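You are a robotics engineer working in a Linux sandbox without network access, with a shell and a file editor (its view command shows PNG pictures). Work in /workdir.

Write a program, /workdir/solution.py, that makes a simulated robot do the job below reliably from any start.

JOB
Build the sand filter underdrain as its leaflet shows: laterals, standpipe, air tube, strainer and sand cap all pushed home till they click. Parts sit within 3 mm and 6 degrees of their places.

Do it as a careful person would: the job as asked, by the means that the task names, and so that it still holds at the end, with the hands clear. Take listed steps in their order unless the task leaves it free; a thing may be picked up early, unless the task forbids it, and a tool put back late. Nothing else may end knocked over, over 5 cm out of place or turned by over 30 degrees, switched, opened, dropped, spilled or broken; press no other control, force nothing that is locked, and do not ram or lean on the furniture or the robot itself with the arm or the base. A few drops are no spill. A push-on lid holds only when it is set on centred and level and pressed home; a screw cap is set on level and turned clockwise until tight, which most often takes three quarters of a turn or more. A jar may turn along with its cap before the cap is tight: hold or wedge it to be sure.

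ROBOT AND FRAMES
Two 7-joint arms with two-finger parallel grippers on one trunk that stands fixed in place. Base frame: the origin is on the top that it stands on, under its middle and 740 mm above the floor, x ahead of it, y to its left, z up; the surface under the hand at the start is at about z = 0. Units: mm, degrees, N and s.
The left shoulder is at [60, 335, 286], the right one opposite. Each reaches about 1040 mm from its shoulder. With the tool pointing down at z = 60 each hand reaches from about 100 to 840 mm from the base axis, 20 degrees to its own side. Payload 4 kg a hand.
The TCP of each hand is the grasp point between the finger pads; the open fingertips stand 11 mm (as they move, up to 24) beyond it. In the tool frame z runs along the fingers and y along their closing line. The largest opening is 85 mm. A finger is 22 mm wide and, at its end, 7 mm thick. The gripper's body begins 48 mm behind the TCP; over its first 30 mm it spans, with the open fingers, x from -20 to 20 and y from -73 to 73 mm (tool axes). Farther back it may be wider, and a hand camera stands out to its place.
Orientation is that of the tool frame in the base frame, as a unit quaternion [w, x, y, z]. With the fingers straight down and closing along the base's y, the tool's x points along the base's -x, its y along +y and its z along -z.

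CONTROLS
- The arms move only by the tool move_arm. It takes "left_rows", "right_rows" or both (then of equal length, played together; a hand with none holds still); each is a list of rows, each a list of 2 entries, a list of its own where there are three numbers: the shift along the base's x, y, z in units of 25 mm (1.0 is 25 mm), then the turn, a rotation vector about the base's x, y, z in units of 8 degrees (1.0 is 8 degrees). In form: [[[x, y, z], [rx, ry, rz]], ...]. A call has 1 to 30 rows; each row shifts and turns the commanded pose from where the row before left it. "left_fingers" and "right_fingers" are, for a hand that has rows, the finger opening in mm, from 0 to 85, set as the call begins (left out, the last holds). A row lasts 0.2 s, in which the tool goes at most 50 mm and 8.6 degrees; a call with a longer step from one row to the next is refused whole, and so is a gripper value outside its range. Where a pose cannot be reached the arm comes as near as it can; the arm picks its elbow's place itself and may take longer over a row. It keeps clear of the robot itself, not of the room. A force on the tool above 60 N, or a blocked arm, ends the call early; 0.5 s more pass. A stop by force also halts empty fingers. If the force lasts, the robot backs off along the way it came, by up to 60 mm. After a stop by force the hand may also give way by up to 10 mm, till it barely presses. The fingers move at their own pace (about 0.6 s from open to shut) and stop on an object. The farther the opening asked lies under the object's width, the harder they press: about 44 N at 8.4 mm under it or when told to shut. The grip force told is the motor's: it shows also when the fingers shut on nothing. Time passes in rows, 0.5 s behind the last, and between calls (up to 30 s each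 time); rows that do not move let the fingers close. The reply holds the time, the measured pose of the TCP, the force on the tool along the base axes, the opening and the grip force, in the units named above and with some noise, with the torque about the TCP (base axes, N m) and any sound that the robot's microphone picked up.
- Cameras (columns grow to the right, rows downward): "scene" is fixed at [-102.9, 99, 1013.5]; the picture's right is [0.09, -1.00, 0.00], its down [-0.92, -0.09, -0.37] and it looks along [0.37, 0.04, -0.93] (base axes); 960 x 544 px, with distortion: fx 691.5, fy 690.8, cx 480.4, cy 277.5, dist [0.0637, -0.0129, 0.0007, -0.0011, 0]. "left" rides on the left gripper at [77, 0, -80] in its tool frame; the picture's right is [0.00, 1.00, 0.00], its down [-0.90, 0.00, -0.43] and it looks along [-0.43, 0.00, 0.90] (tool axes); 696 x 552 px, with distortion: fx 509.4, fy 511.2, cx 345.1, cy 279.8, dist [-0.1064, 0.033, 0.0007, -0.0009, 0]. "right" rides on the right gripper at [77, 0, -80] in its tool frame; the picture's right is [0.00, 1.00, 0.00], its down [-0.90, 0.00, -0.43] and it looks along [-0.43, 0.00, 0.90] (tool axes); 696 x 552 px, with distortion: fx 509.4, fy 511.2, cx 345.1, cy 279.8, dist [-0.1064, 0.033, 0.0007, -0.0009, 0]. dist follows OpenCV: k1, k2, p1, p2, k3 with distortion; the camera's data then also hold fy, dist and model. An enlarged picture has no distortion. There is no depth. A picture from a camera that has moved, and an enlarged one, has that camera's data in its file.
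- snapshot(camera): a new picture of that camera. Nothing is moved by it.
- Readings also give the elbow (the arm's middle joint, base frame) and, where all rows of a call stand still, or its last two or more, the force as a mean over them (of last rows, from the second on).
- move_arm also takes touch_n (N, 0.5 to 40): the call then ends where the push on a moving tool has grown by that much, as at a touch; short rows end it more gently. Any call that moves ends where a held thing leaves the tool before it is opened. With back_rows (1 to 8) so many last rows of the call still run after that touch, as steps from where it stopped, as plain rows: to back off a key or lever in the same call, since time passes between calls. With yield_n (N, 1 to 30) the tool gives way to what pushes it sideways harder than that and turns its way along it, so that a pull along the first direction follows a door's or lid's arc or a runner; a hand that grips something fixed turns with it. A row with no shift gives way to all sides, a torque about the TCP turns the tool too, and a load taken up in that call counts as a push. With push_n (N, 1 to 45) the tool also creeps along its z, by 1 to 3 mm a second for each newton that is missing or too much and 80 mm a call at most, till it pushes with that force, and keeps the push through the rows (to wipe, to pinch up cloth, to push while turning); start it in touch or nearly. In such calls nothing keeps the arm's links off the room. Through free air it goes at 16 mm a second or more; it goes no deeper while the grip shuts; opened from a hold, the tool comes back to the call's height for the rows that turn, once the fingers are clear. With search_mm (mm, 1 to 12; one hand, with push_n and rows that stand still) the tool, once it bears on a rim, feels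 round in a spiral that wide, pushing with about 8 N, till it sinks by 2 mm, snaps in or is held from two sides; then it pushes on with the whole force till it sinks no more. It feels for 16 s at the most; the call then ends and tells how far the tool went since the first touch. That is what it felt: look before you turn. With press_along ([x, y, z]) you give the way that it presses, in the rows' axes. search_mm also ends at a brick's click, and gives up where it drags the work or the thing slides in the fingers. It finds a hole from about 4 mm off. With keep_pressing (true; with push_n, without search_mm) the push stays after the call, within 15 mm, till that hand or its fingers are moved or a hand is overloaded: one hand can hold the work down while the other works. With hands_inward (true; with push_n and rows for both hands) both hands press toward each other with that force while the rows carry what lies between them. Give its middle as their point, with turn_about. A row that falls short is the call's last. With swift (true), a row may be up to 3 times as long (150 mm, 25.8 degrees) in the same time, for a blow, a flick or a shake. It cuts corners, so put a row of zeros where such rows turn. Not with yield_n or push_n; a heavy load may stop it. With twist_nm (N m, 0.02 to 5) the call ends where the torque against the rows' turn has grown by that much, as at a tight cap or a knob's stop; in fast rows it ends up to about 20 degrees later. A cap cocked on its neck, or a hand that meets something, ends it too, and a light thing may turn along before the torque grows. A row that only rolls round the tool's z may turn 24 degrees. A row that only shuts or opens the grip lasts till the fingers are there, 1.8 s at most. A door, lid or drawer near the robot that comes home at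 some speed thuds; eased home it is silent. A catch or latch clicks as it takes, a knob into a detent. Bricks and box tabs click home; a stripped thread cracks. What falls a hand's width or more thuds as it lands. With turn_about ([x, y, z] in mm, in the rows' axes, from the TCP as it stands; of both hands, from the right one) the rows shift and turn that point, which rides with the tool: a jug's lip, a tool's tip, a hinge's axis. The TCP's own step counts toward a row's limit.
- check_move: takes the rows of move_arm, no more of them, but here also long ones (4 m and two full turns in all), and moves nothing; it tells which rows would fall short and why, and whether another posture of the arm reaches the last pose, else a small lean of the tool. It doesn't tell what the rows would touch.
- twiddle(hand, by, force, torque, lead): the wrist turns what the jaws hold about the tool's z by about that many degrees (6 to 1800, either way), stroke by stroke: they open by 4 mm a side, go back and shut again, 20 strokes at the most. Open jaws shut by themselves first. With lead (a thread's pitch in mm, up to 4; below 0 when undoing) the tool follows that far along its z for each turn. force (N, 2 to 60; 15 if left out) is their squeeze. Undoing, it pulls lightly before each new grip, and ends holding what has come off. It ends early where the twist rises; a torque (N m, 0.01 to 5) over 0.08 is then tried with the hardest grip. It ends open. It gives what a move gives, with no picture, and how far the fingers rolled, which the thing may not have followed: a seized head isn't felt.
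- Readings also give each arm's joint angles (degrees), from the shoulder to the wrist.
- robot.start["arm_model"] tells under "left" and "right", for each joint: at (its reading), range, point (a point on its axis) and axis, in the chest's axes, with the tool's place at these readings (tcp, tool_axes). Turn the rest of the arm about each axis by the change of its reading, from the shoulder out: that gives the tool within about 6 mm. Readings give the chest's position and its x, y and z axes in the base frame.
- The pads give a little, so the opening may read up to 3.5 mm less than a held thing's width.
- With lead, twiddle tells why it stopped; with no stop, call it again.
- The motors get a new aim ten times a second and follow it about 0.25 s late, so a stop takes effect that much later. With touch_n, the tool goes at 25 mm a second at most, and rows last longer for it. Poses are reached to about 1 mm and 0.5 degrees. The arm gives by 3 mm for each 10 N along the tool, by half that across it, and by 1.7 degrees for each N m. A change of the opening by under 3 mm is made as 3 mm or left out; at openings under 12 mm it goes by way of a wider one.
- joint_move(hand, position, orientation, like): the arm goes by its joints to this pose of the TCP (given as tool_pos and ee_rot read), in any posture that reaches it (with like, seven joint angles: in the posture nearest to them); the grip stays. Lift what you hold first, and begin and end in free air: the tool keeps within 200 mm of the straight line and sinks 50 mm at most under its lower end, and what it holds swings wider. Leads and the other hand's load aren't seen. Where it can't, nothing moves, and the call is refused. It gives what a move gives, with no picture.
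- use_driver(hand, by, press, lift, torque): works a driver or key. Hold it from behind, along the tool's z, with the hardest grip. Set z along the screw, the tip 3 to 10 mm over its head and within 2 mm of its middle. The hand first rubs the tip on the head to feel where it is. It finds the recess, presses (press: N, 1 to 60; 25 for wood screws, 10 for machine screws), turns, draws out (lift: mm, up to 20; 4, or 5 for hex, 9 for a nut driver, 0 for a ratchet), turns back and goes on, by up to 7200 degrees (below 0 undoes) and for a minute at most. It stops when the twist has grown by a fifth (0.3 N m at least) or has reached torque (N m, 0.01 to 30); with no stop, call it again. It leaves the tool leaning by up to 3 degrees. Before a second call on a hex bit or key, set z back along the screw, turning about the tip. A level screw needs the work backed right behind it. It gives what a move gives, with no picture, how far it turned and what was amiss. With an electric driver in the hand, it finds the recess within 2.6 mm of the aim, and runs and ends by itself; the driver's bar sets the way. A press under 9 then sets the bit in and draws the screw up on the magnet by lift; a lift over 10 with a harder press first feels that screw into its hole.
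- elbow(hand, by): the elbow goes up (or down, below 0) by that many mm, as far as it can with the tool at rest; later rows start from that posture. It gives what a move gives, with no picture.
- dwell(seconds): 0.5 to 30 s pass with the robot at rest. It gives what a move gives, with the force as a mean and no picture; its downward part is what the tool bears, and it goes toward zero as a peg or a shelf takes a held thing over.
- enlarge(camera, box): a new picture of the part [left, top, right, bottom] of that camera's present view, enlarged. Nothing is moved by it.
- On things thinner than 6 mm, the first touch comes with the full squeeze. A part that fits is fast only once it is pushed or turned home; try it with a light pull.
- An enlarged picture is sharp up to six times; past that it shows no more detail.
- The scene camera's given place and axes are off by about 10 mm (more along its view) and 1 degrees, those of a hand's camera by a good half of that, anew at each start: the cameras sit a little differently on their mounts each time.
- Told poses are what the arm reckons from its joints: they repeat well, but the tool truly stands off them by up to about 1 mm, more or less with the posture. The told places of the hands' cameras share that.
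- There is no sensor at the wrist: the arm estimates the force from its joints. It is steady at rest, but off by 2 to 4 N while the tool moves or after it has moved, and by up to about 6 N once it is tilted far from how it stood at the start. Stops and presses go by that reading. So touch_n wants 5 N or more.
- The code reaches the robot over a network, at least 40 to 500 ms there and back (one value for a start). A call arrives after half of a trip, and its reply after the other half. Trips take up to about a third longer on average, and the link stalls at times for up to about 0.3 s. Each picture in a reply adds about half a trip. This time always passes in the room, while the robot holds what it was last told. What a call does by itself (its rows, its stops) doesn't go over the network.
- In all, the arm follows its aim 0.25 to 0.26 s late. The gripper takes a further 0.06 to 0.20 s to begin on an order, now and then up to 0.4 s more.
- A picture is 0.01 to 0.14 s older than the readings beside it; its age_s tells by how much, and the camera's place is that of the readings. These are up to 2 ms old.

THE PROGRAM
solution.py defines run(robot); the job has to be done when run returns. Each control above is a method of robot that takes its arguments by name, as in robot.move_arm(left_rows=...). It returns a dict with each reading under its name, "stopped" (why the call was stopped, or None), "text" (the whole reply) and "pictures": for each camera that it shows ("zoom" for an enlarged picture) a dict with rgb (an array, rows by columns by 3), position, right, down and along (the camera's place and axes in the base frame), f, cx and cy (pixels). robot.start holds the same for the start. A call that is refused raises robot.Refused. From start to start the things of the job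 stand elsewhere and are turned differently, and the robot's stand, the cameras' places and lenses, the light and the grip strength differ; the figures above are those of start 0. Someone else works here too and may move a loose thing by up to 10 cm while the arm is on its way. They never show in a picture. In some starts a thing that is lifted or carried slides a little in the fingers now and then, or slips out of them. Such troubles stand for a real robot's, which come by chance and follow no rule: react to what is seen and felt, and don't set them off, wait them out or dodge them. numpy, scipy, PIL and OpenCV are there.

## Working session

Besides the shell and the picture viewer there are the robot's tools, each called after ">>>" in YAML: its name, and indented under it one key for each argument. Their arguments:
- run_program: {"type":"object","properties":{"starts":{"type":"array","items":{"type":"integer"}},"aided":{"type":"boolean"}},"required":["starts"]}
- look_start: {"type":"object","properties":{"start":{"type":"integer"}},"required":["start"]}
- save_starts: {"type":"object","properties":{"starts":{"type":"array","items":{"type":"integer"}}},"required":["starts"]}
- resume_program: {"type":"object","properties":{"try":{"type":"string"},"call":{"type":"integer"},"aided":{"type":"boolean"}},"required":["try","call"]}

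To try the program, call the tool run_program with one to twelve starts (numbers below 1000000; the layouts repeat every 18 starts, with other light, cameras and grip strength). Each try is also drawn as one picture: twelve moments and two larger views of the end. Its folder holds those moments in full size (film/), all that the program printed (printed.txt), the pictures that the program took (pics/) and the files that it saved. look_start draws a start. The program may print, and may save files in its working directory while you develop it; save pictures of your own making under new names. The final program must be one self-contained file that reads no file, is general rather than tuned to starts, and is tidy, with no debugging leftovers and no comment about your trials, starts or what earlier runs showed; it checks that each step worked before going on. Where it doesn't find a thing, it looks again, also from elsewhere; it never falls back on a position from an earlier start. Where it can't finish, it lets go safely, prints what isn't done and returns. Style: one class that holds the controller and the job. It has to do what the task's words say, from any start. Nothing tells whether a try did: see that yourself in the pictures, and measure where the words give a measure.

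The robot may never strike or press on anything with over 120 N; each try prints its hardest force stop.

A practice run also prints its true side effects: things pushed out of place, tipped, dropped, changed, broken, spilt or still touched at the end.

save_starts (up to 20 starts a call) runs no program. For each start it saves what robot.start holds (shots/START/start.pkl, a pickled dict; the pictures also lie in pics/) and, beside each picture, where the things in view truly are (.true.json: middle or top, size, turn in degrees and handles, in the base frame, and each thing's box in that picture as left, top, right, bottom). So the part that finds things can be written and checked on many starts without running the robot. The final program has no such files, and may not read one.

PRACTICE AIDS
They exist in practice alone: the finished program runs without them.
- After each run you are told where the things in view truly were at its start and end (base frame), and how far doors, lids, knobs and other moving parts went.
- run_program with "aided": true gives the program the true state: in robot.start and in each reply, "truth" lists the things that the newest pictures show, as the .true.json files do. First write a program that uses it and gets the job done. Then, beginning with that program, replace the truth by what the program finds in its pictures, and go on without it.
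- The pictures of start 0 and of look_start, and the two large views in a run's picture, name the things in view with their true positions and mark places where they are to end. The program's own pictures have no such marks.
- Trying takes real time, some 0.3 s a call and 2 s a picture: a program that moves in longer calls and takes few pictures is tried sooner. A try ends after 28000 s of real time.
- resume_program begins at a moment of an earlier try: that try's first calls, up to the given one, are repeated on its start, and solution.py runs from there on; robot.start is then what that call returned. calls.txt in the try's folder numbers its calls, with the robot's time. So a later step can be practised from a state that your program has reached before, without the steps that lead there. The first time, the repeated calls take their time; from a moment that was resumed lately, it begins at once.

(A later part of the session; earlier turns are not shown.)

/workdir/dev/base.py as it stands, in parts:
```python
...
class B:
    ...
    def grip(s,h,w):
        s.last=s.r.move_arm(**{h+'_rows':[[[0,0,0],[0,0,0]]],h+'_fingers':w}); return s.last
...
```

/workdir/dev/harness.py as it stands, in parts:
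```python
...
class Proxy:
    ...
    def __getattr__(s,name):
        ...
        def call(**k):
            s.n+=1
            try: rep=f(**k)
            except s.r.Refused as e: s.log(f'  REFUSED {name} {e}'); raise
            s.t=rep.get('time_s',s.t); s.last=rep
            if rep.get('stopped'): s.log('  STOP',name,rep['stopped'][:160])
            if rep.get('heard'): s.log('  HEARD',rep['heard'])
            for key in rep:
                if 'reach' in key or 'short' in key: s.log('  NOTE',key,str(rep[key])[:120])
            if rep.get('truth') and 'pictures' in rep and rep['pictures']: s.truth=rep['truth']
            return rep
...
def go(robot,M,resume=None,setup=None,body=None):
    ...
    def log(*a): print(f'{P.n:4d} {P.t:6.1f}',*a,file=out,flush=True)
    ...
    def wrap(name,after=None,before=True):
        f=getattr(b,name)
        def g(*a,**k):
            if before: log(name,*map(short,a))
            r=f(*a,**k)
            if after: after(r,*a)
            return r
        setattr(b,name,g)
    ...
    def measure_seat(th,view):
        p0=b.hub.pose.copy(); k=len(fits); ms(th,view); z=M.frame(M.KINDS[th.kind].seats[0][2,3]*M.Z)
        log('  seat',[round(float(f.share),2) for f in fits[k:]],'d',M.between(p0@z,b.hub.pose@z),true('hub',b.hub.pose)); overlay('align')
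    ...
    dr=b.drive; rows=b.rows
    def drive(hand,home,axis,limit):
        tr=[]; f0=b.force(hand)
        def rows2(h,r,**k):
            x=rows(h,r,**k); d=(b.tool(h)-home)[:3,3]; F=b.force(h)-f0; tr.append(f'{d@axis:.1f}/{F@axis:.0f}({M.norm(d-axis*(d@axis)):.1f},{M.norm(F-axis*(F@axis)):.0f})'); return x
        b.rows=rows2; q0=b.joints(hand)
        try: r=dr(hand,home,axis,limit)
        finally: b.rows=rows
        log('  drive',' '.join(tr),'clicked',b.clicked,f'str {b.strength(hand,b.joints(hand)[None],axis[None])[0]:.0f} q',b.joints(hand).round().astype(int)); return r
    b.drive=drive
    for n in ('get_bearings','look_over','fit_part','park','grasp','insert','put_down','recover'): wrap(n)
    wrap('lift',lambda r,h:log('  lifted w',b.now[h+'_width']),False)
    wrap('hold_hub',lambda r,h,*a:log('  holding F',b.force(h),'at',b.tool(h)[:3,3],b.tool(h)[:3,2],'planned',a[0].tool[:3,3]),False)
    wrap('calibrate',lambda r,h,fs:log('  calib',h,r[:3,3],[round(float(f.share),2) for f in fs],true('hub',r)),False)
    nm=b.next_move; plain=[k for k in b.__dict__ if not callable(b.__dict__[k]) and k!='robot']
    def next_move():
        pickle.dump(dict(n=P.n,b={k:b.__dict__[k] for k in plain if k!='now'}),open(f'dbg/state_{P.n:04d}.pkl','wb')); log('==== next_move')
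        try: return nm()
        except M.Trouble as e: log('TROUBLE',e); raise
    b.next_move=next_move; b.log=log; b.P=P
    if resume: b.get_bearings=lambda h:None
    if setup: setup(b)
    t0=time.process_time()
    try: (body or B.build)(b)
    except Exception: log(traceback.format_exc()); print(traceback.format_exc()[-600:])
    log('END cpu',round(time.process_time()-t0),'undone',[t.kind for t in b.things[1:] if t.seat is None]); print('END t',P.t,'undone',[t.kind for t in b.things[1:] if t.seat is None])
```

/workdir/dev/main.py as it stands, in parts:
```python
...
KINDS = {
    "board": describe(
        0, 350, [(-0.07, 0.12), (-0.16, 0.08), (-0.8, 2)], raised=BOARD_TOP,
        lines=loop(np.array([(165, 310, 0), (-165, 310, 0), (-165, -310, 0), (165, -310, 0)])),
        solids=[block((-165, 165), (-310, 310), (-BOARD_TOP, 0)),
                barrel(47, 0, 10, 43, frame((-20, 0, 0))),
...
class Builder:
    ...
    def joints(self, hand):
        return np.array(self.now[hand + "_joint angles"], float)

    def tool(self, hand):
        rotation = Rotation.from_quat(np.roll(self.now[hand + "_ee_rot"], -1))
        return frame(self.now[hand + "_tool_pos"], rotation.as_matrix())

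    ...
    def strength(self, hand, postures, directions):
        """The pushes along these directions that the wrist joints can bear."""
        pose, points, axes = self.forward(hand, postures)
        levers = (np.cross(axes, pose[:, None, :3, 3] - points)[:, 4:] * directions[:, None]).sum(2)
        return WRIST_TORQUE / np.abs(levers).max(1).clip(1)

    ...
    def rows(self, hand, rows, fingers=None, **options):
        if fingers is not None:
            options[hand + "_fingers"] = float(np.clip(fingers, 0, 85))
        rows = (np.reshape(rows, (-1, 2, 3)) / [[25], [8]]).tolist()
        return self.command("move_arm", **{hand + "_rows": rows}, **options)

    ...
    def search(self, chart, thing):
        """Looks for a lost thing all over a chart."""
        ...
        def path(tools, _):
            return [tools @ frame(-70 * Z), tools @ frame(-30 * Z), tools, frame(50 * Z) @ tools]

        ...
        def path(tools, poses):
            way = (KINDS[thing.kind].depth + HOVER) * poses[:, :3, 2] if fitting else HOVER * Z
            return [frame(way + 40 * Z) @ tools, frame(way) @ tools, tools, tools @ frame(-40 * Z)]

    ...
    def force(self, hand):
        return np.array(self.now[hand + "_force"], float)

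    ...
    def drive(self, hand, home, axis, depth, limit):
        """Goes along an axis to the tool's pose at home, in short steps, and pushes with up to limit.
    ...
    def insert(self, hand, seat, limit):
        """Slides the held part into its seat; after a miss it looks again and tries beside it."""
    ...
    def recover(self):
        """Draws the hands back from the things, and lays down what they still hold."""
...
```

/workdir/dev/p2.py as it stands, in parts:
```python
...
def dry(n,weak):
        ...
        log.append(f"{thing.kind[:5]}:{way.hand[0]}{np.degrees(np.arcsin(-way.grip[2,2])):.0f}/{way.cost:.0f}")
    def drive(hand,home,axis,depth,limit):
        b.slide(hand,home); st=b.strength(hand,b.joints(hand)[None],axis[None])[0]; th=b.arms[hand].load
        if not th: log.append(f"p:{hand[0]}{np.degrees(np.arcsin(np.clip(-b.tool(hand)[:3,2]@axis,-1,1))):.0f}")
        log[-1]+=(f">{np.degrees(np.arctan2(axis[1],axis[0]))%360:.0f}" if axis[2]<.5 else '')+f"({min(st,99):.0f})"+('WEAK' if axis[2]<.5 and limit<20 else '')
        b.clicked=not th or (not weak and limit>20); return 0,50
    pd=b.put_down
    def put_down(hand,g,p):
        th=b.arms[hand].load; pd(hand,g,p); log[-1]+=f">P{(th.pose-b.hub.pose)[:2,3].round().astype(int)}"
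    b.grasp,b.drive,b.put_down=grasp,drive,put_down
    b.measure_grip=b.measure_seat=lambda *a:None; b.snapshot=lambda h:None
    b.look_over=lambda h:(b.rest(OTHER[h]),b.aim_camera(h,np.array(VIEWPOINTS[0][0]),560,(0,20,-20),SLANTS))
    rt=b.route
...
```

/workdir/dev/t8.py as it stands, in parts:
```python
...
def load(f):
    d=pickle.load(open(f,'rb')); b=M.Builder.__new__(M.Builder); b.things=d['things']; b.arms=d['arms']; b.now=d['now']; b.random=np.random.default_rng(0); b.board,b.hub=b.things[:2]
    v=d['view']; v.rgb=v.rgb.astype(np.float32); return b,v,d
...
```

```bash
cd /workdir; python3 - <<'E'
p='dev/harness.py'; s=open(p).read()
s=s.replace("M.KINDS[th.kind].seats[0][2,3]*M.Z","M.KINDS[th].seats[0][2,3]*M.Z")
a=s.index("    def drive(hand"); b=s.index("    b.drive=drive")
s=s[:a]+'''    def drive(hand,home,axis,depth,limit):
        tr=[]; f0=b.force(hand); load=b.arms[hand].load; tip=load.grip[:,3] if load else np.array([0,0,0,1.]); last=[0]
        def rows2(h,r,**k):
            x=rows(h,r,**k); d=(b.tool(h)-home)[:3]@tip; F=b.force(h)-f0; side=M.norm(d-axis*(d@axis))
            if F@axis>3.5 or last[0]>3.5 or abs(d@axis-depth)<2.6: tr.append(f'{d@axis:.1f}/{F@axis:.0f}({side:.1f},{M.norm(F-axis*(F@axis)):.0f})')
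            last[0]=F@axis; return x
        b.rows=rows2
        try: r=dr(hand,home,axis,depth,limit)
        finally: b.rows=rows
        log('  drive',load.kind if load else 'PRESS',f'{np.degrees(np.arctan2(axis[1],axis[0]))%360:.0f}' if axis[2]<.5 else 'v',hand,'CLICK' if b.clicked else 'silent',f'end {r[0]:.1f}/{r[1]:.0f} str {b.strength(hand,b.joints(hand)[None],axis[None])[0]:.0f} :',' '.join(tr)); return r
'''+s[b:]
s=s.replace("('get_bearings','look_over','fit_part','park','grasp','insert','put_down','recover')","('get_bearings','fit_part','park','grasp','insert','put_down','press','search_seats','take_turn')")
s=s.replace("    wrap('lift',lambda r,h:log('  lifted w',b.now[h+'_width']),False)\n","    wrap('grasp',lambda r,t,w:log('  lifted w',b.now[w.hand+'_width']),False)\n    rec=b.recover\n    def recover():\n        log('recover')\n        try: rec()\n        except M.Trouble as e: log('TROUBLE in recover',e); raise\n    b.recover=recover\n")
s=s.replace("'take_turn')","'withdraw')").replace(",'withdraw')",")")
s=s.replace("if t.seat is None]); print('END t',P.t,'undone',[t.kind for t in b.things[1:] if t.seat is None])","if not t.home]); print('END t',P.t)").replace("for t in b.things[1:] if not t.home","for t in b.parts if not t.home")
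s=s.replace("if rep.get('heard'): s.log('  HEARD',rep['heard'])","if rep.get('heard') and rep['heard']!='snap': s.log('  HEARD',rep['heard'])")
s=s.replace("print(traceback.format_exc()[-600:])","print('CRASH',traceback.format_exc()[-150:])")
s=s.replace("rep['stopped'][:160]","rep['stopped'].split(';')[0][:130],'at',np.array(rep[(k.get('hand') or ('left' if 'left_rows' in k else 'right'))+'_tool_pos'])")
open(p,'w').write(s)
E
cat > solution.py <<'E'
import sys,os
sys.path.insert(0,'/workdir/dev')
import main as M, harness
M.print=lambda *a:None
def run(robot):
    harness.go(robot,M)
E
cat > dev/summ.py <<'E'
import sys,re,glob
for d in sorted(glob.glob(f'/workdir/runs/{sys.argv[1]}_start*'),key=lambda d:int(d.split('start')[-1])):
    out=[]
    for l in open(d+'/log.txt'):
        w=l.split()
        if len(w)<3: continue
        if w[2]=='drive':
            m=re.search(r'drive (.*) (\S+) (left|right) (CLICK|silent) end (\S+)/(\S+) str (\d+)',l); pk=max([0]+[int(x) for x in re.findall(r'/(\d+)\(',l)])
            out.append(f"{m[1][:3]}{m[2] if m[2]!='v' else ''}{'!' if m[4]=='CLICK' else '?'+m[5]+'/'}{pk}")
        elif w[2]=='park': out.append('P:'+w[3][:5])
        elif w[2]=='TROUBLE': out.append(f'\n   [{w[0]} '+' '.join(w[3:]).split(';')[0][:100]+']')
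        elif w[2] in('END',): out.append('\n   '+' '.join(w[:]))
        elif 'Error' in w[0]: out.append('\n   '+l.strip()[:150])
    print(d.split('/')[-1],' '.join(out))
E
```

```text
(no output)
```

>>> run_program:
  starts: [0,1,2,4,5,7]
  aided: true

```text
start 0: the program ran to its end; ended at 1545 s after 1055 calls; force stops 1, the hardest at 60 N; side effects: none; picture: runs/020_start0/film.png
truly, at the start (base frame, mm): tube brace middle [208.0, 89.0, 15.0], turned -62.0 degrees; diffuser basket middle [434.0, -24.0, 34.0], turned 149.0 degrees; slotted lateral middle [212.0, 352.0, 27.0], turned 0.0 degrees; slotted lateral middle [264.0, 352.0, 27.0], turned 0.0 degrees; slotted lateral middle [316.0, 352.0, 27.0], turned 0.0 degrees; slotted lateral middle [368.0, 352.0, 27.0], turned 0.0 degrees; slotted lateral middle [420.0, 352.0, 27.0], turned 0.0 degrees; slotted lateral middle [472.0, 352.0, 27.0], turned 0.0 degrees; grey standpipe middle [320.0, -172.0, 31.0], turned -90.0 degrees; air tube middle [489.0, -66.0, 27.0], turned 180.0 degrees; air strainer middle [484.0, 167.0, 17.0], turned -103.0 degrees; sand cap middle [213.0, 190.0, 18.0], turned -81.0 degrees; underdrain hub middle [320.0, 110.0, 44.0], turned -90.0 degrees; underdrain board middle [340.0, 110.0, 14.0], turned -90.0 degrees; underdrain leaflet middle [619.0, 10.0, 133.0], turned -90.0 degrees; vacuum head leaflet middle [619.0, 440.0, 133.0], turned -90.0 degrees
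truly, at the end (base frame, mm): tube brace middle [321.0, 109.0, 215.0], turned -92.0 degrees; diffuser basket middle [333.0, 108.0, 246.0], turned 161.0 degrees; slotted lateral middle [335.0, 201.0, 39.0], turned -1.0 degrees; slotted lateral middle [331.0, 17.0, 39.0], turned 179.0 degrees; slotted lateral middle [414.0, 153.0, 39.0], turned -61.0 degrees; slotted lateral middle [252.0, 65.0, 39.0], turned -62.0 degrees; slotted lateral middle [412.0, 61.0, 39.0], turned -121.0 degrees; slotted lateral middle [254.0, 157.0, 39.0], turned 59.0 degrees; grey standpipe middle [333.0, 109.0, 175.0], turned 32.0 degrees; air tube middle [297.0, 110.0, 171.0], turned -1.0 degrees; air strainer middle [297.0, 110.0, 290.0], turned -59.0 degrees; sand cap middle [333.0, 109.0, 289.0], turned -117.0 degrees; kit box leaflet middle [504.0, -410.0, 121.0], turned -90.0 degrees; orange swim shorts middle [360.0, 623.0, 9.0], its own corners (two of the hem, then the upper outer ends) [[422.0, 441.0, 4.0], [436.0, 461.0, 13.0], [514.0, 575.0, 2.0], [514.0, 564.0, 14.0]], the middle of its top edge [518.0, 754.0, 17.0], 33% lying open; teal swim shirt middle [304.0, -369.0, 11.0], its own corners (two of the hem, then the upper outer ends) [[280.0, -249.0, 13.0], [346.0, -251.0, 9.0], [374.0, -338.0, 9.0], [232.0, -336.0, 11.0]], the middle of its top edge [302.0, -244.0, 8.0], 27% lying open; silver electrode plate middle [165.0, -535.0, 71.0], turned -90.0 degrees
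truly, parts that move: kitchen scale tare button slides from 0 (shut) to 2 (open) mm: -0 at the start, -0 to -0 on the way, -0 at the end
END t 1545.3

start 1: the program ran to its end; ended at 1586 s after 1020 calls; force stops 0; side effects: none; picture: runs/020_start1/film.png
truly, at the start (base frame, mm): tube brace middle [452.0, -2.0, 15.0], turned 3.0 degrees; diffuser basket middle [197.0, -20.0, 34.0], turned -77.0 degrees; slotted lateral middle [212.0, 302.0, 27.0], turned 0.0 degrees; slotted lateral middle [264.0, 302.0, 27.0], turned 0.0 degrees; slotted lateral middle [316.0, 302.0, 27.0], turned 0.0 degrees; slotted lateral middle [368.0, 302.0, 27.0], turned 0.0 degrees; slotted lateral middle [420.0, 302.0, 27.0], turned 0.0 degrees; slotted lateral middle [472.0, 302.0, 27.0], turned 0.0 degrees; grey standpipe middle [320.0, -222.0, 31.0], turned -90.0 degrees; air tube middle [489.0, -116.0, 27.0], turned -180.0 degrees; air strainer middle [318.0, -154.0, 17.0], turned -168.0 degrees; sand cap middle [205.0, 158.0, 18.0], turned 143.0 degrees; underdrain hub middle [320.0, 60.0, 44.0], turned -90.0 degrees; underdrain board middle [340.0, 60.0, 14.0], turned -90.0 degrees; underdrain leaflet middle [619.0, -40.0, 133.0], turned -90.0 degrees; vacuum head leaflet middle [619.0, 390.0, 133.0], turned -90.0 degrees
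truly, at the end (base frame, mm): tube brace middle [311.0, 65.0, 215.0], turned -91.0 degrees; diffuser basket middle [324.0, 65.0, 246.0], turned -109.0 degrees; slotted lateral middle [325.0, 157.0, 39.0], turned -1.0 degrees; slotted lateral middle [243.0, 19.0, 39.0], turned -61.0 degrees; slotted lateral middle [404.0, 110.0, 39.0], turned -61.0 degrees; slotted lateral middle [322.0, -28.0, 39.0], turned 179.0 degrees; slotted lateral middle [403.0, 17.0, 39.0], turned -121.0 degrees; slotted lateral middle [244.0, 112.0, 39.0], turned 59.0 degrees; grey standpipe middle [323.0, 64.0, 175.0], turned 34.0 degrees; air tube middle [287.0, 65.0, 171.0], turned -20.0 degrees; air strainer middle [288.0, 65.0, 290.0], turned -143.0 degrees; sand cap middle [323.0, 64.0, 289.0], turned 116.0 degrees; kit box leaflet middle [504.0, -460.0, 121.0], turned -90.0 degrees; orange swim shorts middle [360.0, 573.0, 9.0], its own corners (two of the hem, then the upper outer ends) [[421.0, 391.0, 4.0], [436.0, 411.0, 13.0], [514.0, 525.0, 2.0], [514.0, 515.0, 14.0]], the middle of its top edge [518.0, 705.0, 17.0], 33% lying open; teal swim shirt middle [304.0, -419.0, 11.0], its own corners (two of the hem, then the upper outer ends) [[281.0, -299.0, 13.0], [346.0, -301.0, 9.0], [374.0, -388.0, 9.0], [232.0, -386.0, 11.0]], the middle of its top edge [302.0, -294.0, 8.0], 27% lying open; silver electrode plate middle [165.0, -585.0, 71.0], turned -90.0 degrees
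END t 1586.4

start 2: the program ran to its end; ended at 1365 s after 969 calls; force stops 0; side effects: none; picture: runs/020_start2/film.png
truly, at the start (base frame, mm): tube brace middle [163.0, -125.0, 15.0], turned 69.0 degrees; diffuser basket middle [144.0, 11.0, 34.0], turned -167.0 degrees; slotted lateral middle [162.0, 302.0, 27.0], turned 0.0 degrees; slotted lateral middle [214.0, 302.0, 27.0], turned 0.0 degrees; slotted lateral middle [266.0, 302.0, 27.0], turned 0.0 degrees; slotted lateral middle [318.0, 302.0, 27.0], turned 0.0 degrees; slotted lateral middle [370.0, 302.0, 27.0], turned 0.0 degrees; slotted lateral middle [422.0, 302.0, 27.0], turned 0.0 degrees; grey standpipe middle [270.0, -222.0, 31.0], turned -90.0 degrees; air tube middle [439.0, -116.0, 27.0], turned 180.0 degrees; air strainer middle [98.0, 80.0, 8.0], turned 135.0 degrees; sand cap middle [391.0, -145.0, 18.0], turned 54.0 degrees; underdrain leaflet middle [569.0, -40.0, 133.0], turned -90.0 degrees; underdrain hub middle [270.0, 60.0, 44.0], turned -90.0 degrees; vacuum head leaflet middle [569.0, 390.0, 133.0], turned -90.0 degrees; underdrain board middle [290.0, 60.0, 14.0], turned -90.0 degrees
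truly, at the end (base frame, mm): tube brace middle [261.0, 63.0, 215.0], turned -90.0 degrees; diffuser basket middle [274.0, 64.0, 246.0], turned 171.0 degrees; slotted lateral middle [193.0, 109.0, 39.0], turned -120.0 degrees; slotted lateral middle [272.0, 156.0, 39.0], turned 0.0 degrees; slotted lateral middle [353.0, 110.0, 39.0], turned -60.0 degrees; slotted lateral middle [274.0, -29.0, 39.0], turned -180.0 degrees; slotted lateral middle [193.0, 17.0, 39.0], turned -60.0 degrees; slotted lateral middle [353.0, 18.0, 39.0], turned -120.0 degrees; grey standpipe middle [273.0, 63.0, 175.0], turned 49.0 degrees; air tube middle [237.0, 63.0, 171.0], turned -14.0 degrees; air strainer middle [237.0, 63.0, 290.0], turned 90.0 degrees; sand cap middle [273.0, 63.0, 289.0], turned -22.0 degrees; kit box leaflet middle [454.0, -460.0, 121.0], turned -90.0 degrees; orange swim shorts middle [310.0, 573.0, 9.0], its own corners (two of the hem, then the upper outer ends) [[372.0, 391.0, 4.0], [386.0, 411.0, 13.0], [464.0, 525.0, 2.0], [464.0, 514.0, 14.0]], the middle of its top edge [468.0, 704.0, 17.0], 33% lying open; teal swim shirt middle [254.0, -419.0, 11.0], its own corners (two of the hem, then the upper outer ends) [[230.0, -299.0, 13.0], [296.0, -301.0, 9.0], [324.0, -388.0, 9.0], [182.0, -386.0, 11.0]], the middle of its top edge [252.0, -294.0, 8.0], 27% lying open; vacuum head leaflet middle [569.0, 390.0, 133.0], turned -90.0 degrees
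truly, parts that move: kitchen scale tare button slides from 0 (shut) to 2 (open) mm: -0 at the start, -0 to -0 on the way, -0 at the end
END t 1364.6

start 4: the program ran to its end; ended at 298 s after 203 calls; force stops 0; side effects: none; picture: runs/020_start4/film.png
truly, at the start (base frame, mm): tube brace middle [153.0, 127.0, 15.0], turned -12.0 degrees; diffuser basket middle [372.0, 127.0, 34.0], turned -105.0 degrees; slotted lateral middle [162.0, 352.0, 27.0], turned 0.0 degrees; slotted lateral middle [214.0, 352.0, 27.0], turned 0.0 degrees; slotted lateral middle [266.0, 352.0, 27.0], turned 0.0 degrees; slotted lateral middle [318.0, 352.0, 27.0], turned 0.0 degrees; slotted lateral middle [370.0, 352.0, 27.0], turned 0.0 degrees; slotted lateral middle [422.0, 352.0, 27.0], turned 0.0 degrees; grey standpipe middle [270.0, -172.0, 31.0], turned -90.0 degrees; air tube middle [439.0, -66.0, 27.0], turned 180.0 degrees; air strainer middle [317.0, 33.0, 17.0], turned 19.0 degrees; sand cap middle [118.0, 19.0, 16.0], turned 71.0 degrees; vacuum head leaflet middle [569.0, 440.0, 133.0], turned -90.0 degrees; underdrain leaflet middle [569.0, 10.0, 133.0], turned -90.0 degrees; underdrain hub middle [270.0, 110.0, 44.0], turned -90.0 degrees; orange swim shorts middle [310.0, 623.0, 9.0], its own corners (two of the hem, then the upper outer ends) [[372.0, 441.0, 4.0], [386.0, 461.0, 13.0], [464.0, 575.0, 2.0], [464.0, 564.0, 14.0]], the middle of its top edge [468.0, 754.0, 17.0], 33% lying open
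truly, at the end (base frame, mm): tube brace middle [344.0, -73.0, 15.0], turned -30.0 degrees; diffuser basket middle [169.0, -60.0, 34.0], turned -29.0 degrees; slotted lateral middle [162.0, 352.0, 27.0], turned 0.0 degrees; slotted lateral middle [214.0, 352.0, 27.0], turned 0.0 degrees; slotted lateral middle [266.0, 352.0, 27.0], turned 0.0 degrees; slotted lateral middle [318.0, 352.0, 27.0], turned 0.0 degrees; slotted lateral middle [370.0, 352.0, 27.0], turned 0.0 degrees; slotted lateral middle [422.0, 352.0, 27.0], turned 0.0 degrees; grey standpipe middle [270.0, -172.0, 31.0], turned -90.0 degrees; air tube middle [439.0, -66.0, 27.0], turned 180.0 degrees; air strainer middle [352.0, 239.0, 22.0], turned -71.0 degrees; sand cap middle [118.0, 19.0, 16.0], turned 71.0 degrees; kit box leaflet middle [454.0, -410.0, 121.0], turned -90.0 degrees; orange swim shorts middle [310.0, 623.0, 9.0], its own corners (two of the hem, then the upper outer ends) [[372.0, 441.0, 4.0], [386.0, 461.0, 13.0], [464.0, 575.0, 2.0], [464.0, 564.0, 14.0]], the middle of its top edge [468.0, 754.0, 17.0], 33% lying open; vacuum head leaflet middle [569.0, 440.0, 133.0], turned -90.0 degrees; teal swim shirt middle [254.0, -369.0, 11.0], its own corners (two of the hem, then the upper outer ends) [[230.0, -249.0, 13.0], [296.0, -251.0, 9.0], [324.0, -338.0, 9.0], [182.0, -336.0, 11.0]], the middle of its top edge [252.0, -244.0, 8.0], 27% lying open
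truly, parts that move: kitchen scale tare button slides from 0 (shut) to 2 (open) mm: -0 at the start, -0 to -0 on the way, -0 at the end
END t 298.2

start 5: the program ran to its end; ended at 153 s after 118 calls; force stops 0; side effects: none; picture: runs/020_start5/film.png
truly, at the start (base frame, mm): tube brace middle [136.0, 70.0, 15.0], turned 112.0 degrees; diffuser basket middle [136.0, -8.0, 34.0], turned 103.0 degrees; slotted lateral middle [162.0, 302.0, 27.0], turned 0.0 degrees; slotted lateral middle [214.0, 302.0, 27.0], turned 0.0 degrees; slotted lateral middle [266.0, 302.0, 27.0], turned 0.0 degrees; slotted lateral middle [318.0, 302.0, 27.0], turned 0.0 degrees; slotted lateral middle [370.0, 302.0, 27.0], turned 0.0 degrees; slotted lateral middle [422.0, 302.0, 27.0], turned 0.0 degrees; grey standpipe middle [270.0, -222.0, 31.0], turned -90.0 degrees; air tube middle [439.0, -116.0, 27.0], turned 180.0 degrees; air strainer middle [167.0, 138.0, 17.0], turned -153.0 degrees; sand cap middle [242.0, -129.0, 18.0], turned 66.0 degrees; vacuum head leaflet middle [569.0, 390.0, 133.0], turned -90.0 degrees; orange swim shorts middle [310.0, 573.0, 9.0], its own corners (two of the hem, then the upper outer ends) [[372.0, 391.0, 4.0], [386.0, 411.0, 13.0], [464.0, 525.0, 2.0], [464.0, 514.0, 14.0]], the middle of its top edge [468.0, 704.0, 17.0], 33% lying open; underdrain leaflet middle [569.0, -40.0, 133.0], turned -90.0 degrees; underdrain hub middle [270.0, 60.0, 44.0], turned -90.0 degrees
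truly, at the end (base frame, mm): tube brace middle [136.0, 70.0, 15.0], turned 112.0 degrees; diffuser basket middle [136.0, -8.0, 34.0], turned 103.0 degrees; slotted lateral middle [162.0, 302.0, 27.0], turned 0.0 degrees; slotted lateral middle [214.0, 302.0, 27.0], turned 0.0 degrees; slotted lateral middle [266.0, 302.0, 27.0], turned 0.0 degrees; slotted lateral middle [318.0, 302.0, 27.0], turned 0.0 degrees; slotted lateral middle [370.0, 302.0, 27.0], turned 0.0 degrees; slotted lateral middle [422.0, 302.0, 27.0], turned 0.0 degrees; grey standpipe middle [270.0, -222.0, 31.0], turned -90.0 degrees; air tube middle [439.0, -116.0, 27.0], turned 180.0 degrees; air strainer middle [167.0, 138.0, 17.0], turned -153.0 degrees; sand cap middle [242.0, -129.0, 18.0], turned 66.0 degrees; kit box leaflet middle [454.0, -460.0, 121.0], turned -90.0 degrees; orange swim shorts middle [310.0, 573.0, 9.0], its own corners (two of the hem, then the upper outer ends) [[372.0, 391.0, 4.0], [386.0, 411.0, 13.0], [464.0, 525.0, 2.0], [464.0, 514.0, 14.0]], the middle of its top edge [468.0, 704.0, 17.0], 33% lying open; teal swim shirt middle [254.0, -419.0, 11.0], its own corners (two of the hem, then the upper outer ends) [[230.0, -299.0, 13.0], [296.0, -301.0, 9.0], [324.0, -388.0, 9.0], [182.0, -386.0, 11.0]], the middle of its top edge [252.0, -294.0, 8.0], 27% lying open; vacuum head leaflet middle [569.0, 390.0, 133.0], turned -90.0 degrees
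truly, parts that move: kitchen scale tare button slides from 0 (shut) to 2 (open) mm: -0 at the start, -0 to -0 on the way, -0 at the end
END t 152.5

start 7: the program ran to its end; ended at 1608 s after 1064 calls; force stops 0; side effects: none; picture: runs/020_start7/film.png
truly, at the start (base frame, mm): slotted lateral middle [162.0, 352.0, 27.0], turned 0.0 degrees; slotted lateral middle [214.0, 352.0, 27.0], turned 0.0 degrees; slotted lateral middle [266.0, 352.0, 27.0], turned 0.0 degrees; slotted lateral middle [318.0, 352.0, 27.0], turned 0.0 degrees; slotted lateral middle [370.0, 352.0, 27.0], turned 0.0 degrees; slotted lateral middle [422.0, 352.0, 27.0], turned 0.0 degrees; grey standpipe middle [270.0, -172.0, 31.0], turned -90.0 degrees; air tube middle [439.0, -66.0, 27.0], turned 180.0 degrees; air strainer middle [356.0, 108.0, 17.0], turned -152.0 degrees; sand cap middle [368.0, 24.0, 18.0], turned -35.0 degrees; underdrain hub middle [270.0, 110.0, 44.0], turned -90.0 degrees; underdrain leaflet middle [569.0, 10.0, 133.0], turned -90.0 degrees; underdrain board middle [290.0, 110.0, 14.0], turned -90.0 degrees; vacuum head leaflet middle [569.0, 440.0, 133.0], turned -90.0 degrees; orange swim shorts middle [310.0, 623.0, 9.0], its own corners (two of the hem, then the upper outer ends) [[372.0, 441.0, 4.0], [386.0, 461.0, 13.0], [464.0, 575.0, 2.0], [464.0, 564.0, 14.0]], the middle of its top edge [468.0, 754.0, 17.0], 33% lying open
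truly, at the end (base frame, mm): tube brace middle [261.0, 115.0, 215.0], turned -90.0 degrees; diffuser basket middle [273.0, 115.0, 246.0], turned 107.0 degrees; slotted lateral middle [273.0, 207.0, 39.0], turned 0.0 degrees; slotted lateral middle [272.0, 22.0, 39.0], turned 180.0 degrees; slotted lateral middle [353.0, 160.0, 39.0], turned -60.0 degrees; slotted lateral middle [353.0, 68.0, 39.0], turned -120.0 degrees; slotted lateral middle [193.0, 68.0, 39.0], turned -60.0 degrees; slotted lateral middle [193.0, 161.0, 39.0], turned 60.0 degrees; grey standpipe middle [273.0, 114.0, 175.0], turned 48.0 degrees; air tube middle [237.0, 114.0, 171.0], turned -1.0 degrees; air strainer middle [237.0, 114.0, 290.0], turned 152.0 degrees; sand cap middle [273.0, 114.0, 289.0], turned -87.0 degrees; kit box leaflet middle [456.0, -410.0, 121.0], turned -90.0 degrees; orange swim shorts middle [310.0, 623.0, 9.0], its own corners (two of the hem, then the upper outer ends) [[372.0, 441.0, 4.0], [386.0, 461.0, 13.0], [464.0, 575.0, 2.0], [464.0, 564.0, 14.0]], the middle of its top edge [468.0, 754.0, 17.0], 33% lying open; vacuum head leaflet middle [569.0, 440.0, 133.0], turned -90.0 degrees; teal swim shirt middle [254.0, -369.0, 11.0], its own corners (two of the hem, then the upper outer ends) [[230.0, -249.0, 13.0], [296.0, -251.0, 9.0], [324.0, -338.0, 9.0], [182.0, -336.0, 11.0]], the middle of its top edge [252.0, -244.0, 8.0], 27% lying open
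END t 1608.2
```

```bash
cd /workdir; python3 dev/summ.py 020
```

```text
020_start0 P:brace P:strai P:baske P:cap lat30!31 lat90!30 lat270!26 lat209!29 lat330!33 lat149?-10.2/11 PRE149!19 sta!25 air!11 bra?0.1/9 bas?-1.8/11 str?-2.2/50 PRE?1.4/53 PRE?1.2/53 PRE?1.1/51 cap!15 
   1055 1545.3 END cpu 64 undone ['strainer']
020_start1 P:brace P:baske P:cap lat30!35 lat90!30 lat210!29 lat270!29 lat330!29 lat149?0.8/11 PRE151!21 sta!29 air!14 bra?0.0/10 bas?0.4/12 str?-6.2/30 PRE?1.9/51 PRE?2.2/51 PRE?1.8/51 cap!18 
   1020 1586.4 END cpu 62 undone ['strainer']
020_start2 P:baske lat30!28 lat150?0.7/11 PRE150!27 lat90!33 lat270!15 lat210!27 lat330!35 sta!16 air!15 bra?0.2/10 bas?0.2/12 str?-9.0/33 PRE?1.0/51 PRE?1.6/51 PRE?1.2/52 cap!14 
   969 1364.6 END cpu 50 undone ['strainer']
020_start4 P:brace P:baske P:strai P:cap 
   [146 the cap cannot be reached] P:cap 
   [156 the cap cannot be reached] P:cap 
   [166 the cap cannot be reached] P:cap 
   [176 the cap cannot be reached] P:cap 
   [186 the cap cannot be reached] P:cap 
   [196 the cap cannot be reached] 
   203 298.2 END cpu 42 undone ['lateral', 'lateral', 'lateral', 'lateral', 'lateral', 'lateral', 'standpipe', 'air tube', 'brace', 'basket', 'strainer', 'cap']
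020_start5 P:brace 
   [70 the brace cannot be reached] P:brace 
   [79 the brace cannot be reached] P:brace 
   [87 the brace cannot be reached] P:brace 
   [95 the brace cannot be reached] P:brace 
   [103 the brace cannot be reached] P:brace 
   [111 the brace cannot be reached] 
   118 152.5 END cpu 36 undone ['lateral', 'lateral', 'lateral', 'lateral', 'lateral', 'lateral', 'standpipe', 'air tube', 'brace', 'basket', 'strainer', 'cap']
020_start7 P:baske P:strai P:cap lat30!22 lat90!31 lat270!21 lat330!27 lat210!14 lat149?0.2/12 PRE150!19 sta!28 air!13 P:brace bra?-0.3/11 bas?0.4/12 str?-11.1/34 PRE?1.3/51 PRE?1.2/51 PRE?1.3/52 cap!20 
   1064 1608.2 END cpu 63 undone ['strainer']
```

```bash
cd /workdir; for s in 0 1 2 7; do echo == $s; grep -E "HEARD|STOP|NOTE|REFUSED" runs/020_start$s/log.txt | cut -c1-170 | head -6; grep -E "drive (strainer|PRESS v|cap)" runs/020_start$s/log.txt | cut -c1-330 | sed -n '1,2p;5p'; done; ls runs/020_start2/dbg | tail -22 | tr '\n' ' '
```

```text
== 0
 365  571.5   STOP move_arm stopped in row 2 (right hand): the held thing left the tool at [320.7 112.  102.3]
 503  787.7   STOP move_arm stopped in row 3 (right hand): the held thing left the tool at [319.4 114.2 102.7]
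 537  851.3   STOP dwell stopped (right hand): the force on the tool passed its limit at 60 N (the readings are from after the stop) at [324.2 103.2 105.2]
 908 1367.5   drive strainer v right silent end -2.2/50 str 1830 : 12.4/-0(0.0,1) 9.7/-1(0.2,2) 2.2/6(0.8,1) 2.3/11(0.4,0) 2.5/15(0.8,1) 2.4/19(0.4,1) 2.4/21(0.6,1) 2.4/26(0.4,2) 2.3/29(0.6,3) 1.3/32(0.4,3) 0.1/34(0.5,3) -1.4/35(0.5,3) -1.5/38(0.4,3) -1.7/43(0.4,3) -1.8/44(0.6,3) -1.7/45(0.9,2) -2.0/48(0.5,2) -2.2/50(0.8,2) -1.2
 940 1405.7   drive PRESS v right silent end 1.4/53 str 8800 : 2.2/4(0.4,2) 2.2/8(0.5,2) 2.1/13(0.5,3) 2.2/15(0.6,2) 2.1/20(0.5,3) 1.7/23(0.3,2) 1.7/27(0.7,1) 1.6/30(0.5,1) 1.7/34(0.2,1) 1.6/37(0.7,2) 1.5/41(0.1,1) 1.5/45(0.6,1) 1.5/48(0.4,1) 1.5/50(0.4,1) 1.4/53(0.1,2) 2.1/6(1.1,2)
1049 1535.4   drive cap v right CLICK end -0.5/15 str 6436 : 16.2/1(0.6,2) 13.9/1(0.4,1) 11.7/0(0.8,1) 0.6/6(0.7,1) 0.6/9(1.0,2) 0.5/11(0.8,1) -0.5/15(0.3,2) -0.4/-1(0.5,1)
== 1
 195  325.0   STOP move_arm stopped in row 2 (right hand): the held thing left the tool at [320.7  61.9 102.8]
 263  429.3   STOP move_arm stopped in row 2 (right hand): the held thing left the tool at [319.2  62.6 102.9]
 404  658.4   STOP move_arm stopped in row 2 (right hand): the held thing left the tool at [321.6  62.5 103.1]
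 471  762.0   STOP move_arm stopped in row 2 (right hand): the held thing left the tool at [321.3  64.8 103. ]
 865 1369.7   drive strainer v left silent end -6.2/26 str 50 : 12.6/0(0.6,2) 10.5/1(0.6,1) 2.5/7(0.3,1) 2.6/12(0.3,2) 2.6/19(1.5,1) 2.3/21(0.6,1) 1.9/27(1.2,1) -0.2/29(0.7,1) -2.0/30(1.1,1) -6.2/26(0.5,1) -5.8/-1(0.2,2)
 906 1432.1   drive PRESS v right silent end 1.9/51 str 8800 : 2.7/6(0.2,1) 2.6/9(0.6,1) 2.5/13(0.2,0) 2.5/16(0.6,1) 2.4/21(0.4,1) 2.4/25(0.5,1) 2.3/28(0.5,2) 2.2/33(0.3,1) 2.2/36(0.0,2) 2.2/40(0.3,2) 1.9/44(0.7,2) 1.8/46(0.3,2) 2.0/49(0.7,3) 1.9/51(0.3,3) 3.2/-0(1.4,1)
1014 1576.1   drive cap v right CLICK end -0.3/18 str 6926 : 14.6/-0(0.3,1) 12.3/0(0.1,1) 1.1/6(0.7,1) 1.0/11(0.9,1) 0.9/14(0.8,1) 0.8/17(1.1,2) -0.3/18(0.2,1) -0.1/-2(0.6,1)
== 2
 154  237.8   STOP move_arm stopped in row 2 (right hand): the held thing left the tool at [270.8  61.9 102.6]
 317  467.4   STOP move_arm stopped in row 2 (right hand): the held thing left the tool at [271.6  62.1 102.7]
 383  562.1   STOP move_arm stopped in row 3 (right hand): the held thing left the tool at [271.2  59.9 102.6]
 452  670.4   STOP move_arm stopped in row 3 (right hand): the held thing left the tool at [272.3  59.9 102.8]
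 825 1182.2   drive strainer v right silent end -9.0/25 str 52 : 11.9/-2(0.1,0) 10.5/-1(0.4,0) 2.1/9(0.1,1) 2.1/13(0.3,1) 2.0/18(0.2,2) 1.1/21(0.3,3) -0.4/23(0.7,4) -1.5/29(0.4,1) -1.7/32(0.7,3) -3.3/33(0.4,2) -9.1/25(0.3,3) -9.2/-3(0.6,0)
 857 1224.8   drive PRESS v right silent end 1.0/51 str 4630 : 2.0/1(0.3,1) 2.0/6(0.3,3) 1.8/10(0.4,3) 1.7/14(0.4,2) 1.7/17(0.6,2) 1.6/22(0.4,2) 1.6/25(0.4,3) 1.5/32(0.4,3) 1.4/34(0.5,4) 1.4/39(0.3,3) 1.3/44(0.6,3) 1.3/45(0.8,3) 1.0/49(0.4,1) 1.0/51(0.3,2) 1.9/3(0.3,2)
 964 1355.7   drive cap v right CLICK end -2.9/14 str 89 : 14.7/3(0.9,0) 12.5/0(0.4,2) -2.0/6(0.4,1) -2.0/10(0.1,1) -2.9/14(0.6,1) -2.9/0(0.6,0)
== 7
 270  426.9   STOP move_arm stopped in row 2 (right hand): the held thing left the tool at [269.7 110.6 102.3]
 414  639.0   STOP move_arm stopped in row 2 (right hand): the held thing left the tool at [268.5 113.3 102.4]
 480  756.7   STOP move_arm stopped in row 2 (right hand): the held thing left the tool at [276.1 115.5 104.2]
 914 1414.2   drive strainer v right silent end -11.1/25 str 50 : 12.9/1(0.2,0) 10.3/1(0.3,1) 1.9/4(0.2,0) 1.9/7(0.3,0) 1.8/12(0.3,1) 1.8/17(0.2,1) 1.8/21(0.3,1) 1.5/26(0.2,2) -0.0/27(0.1,2) -2.1/29(0.1,2) -3.1/32(0.1,2) -4.3/34(0.3,2) -11.1/25(0.3,2) -11.2/0(0.3,1)
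 948 1460.4   drive PRESS v right silent end 1.3/51 str 7286 : 2.0/2(0.6,1) 2.0/5(0.1,0) 1.9/11(0.7,1) 1.9/13(0.4,2) 1.8/18(0.3,3) 1.8/21(0.5,3) 1.7/26(0.2,2) 1.6/29(0.2,2) 1.6/33(0.3,3) 1.5/36(0.5,4) 1.5/41(0.6,3) 1.4/46(0.7,3) 1.4/48(0.3,3) 1.3/51(0.5,4) 2.0/5(0.7,1)
1058 1597.7   drive cap v right CLICK end -0.7/20 str 3296 : 14.4/1(0.6,1) 11.6/2(0.1,1) 0.6/7(0.5,2) 0.5/11(0.6,1) 0.5/14(0.8,1) 0.4/19(0.5,0) -0.7/20(0.4,1) -0.6/1(0.1,1)
0931_settle_cap.jpg 0942.pkl 0942_align.jpg 0947.pkl 0947_align.jpg state_0051.pkl state_0087.pkl state_0154.pkl state_0212.pkl state_0251.pkl state_0317.pkl state_0383.pkl state_0452.pkl state_0522.pkl state_0582.pkl state_0628.pkl state_0706.pkl state_0774.pkl state_0827.pkl state_0859.pkl state_0890.pkl state_0921.pkl 
```

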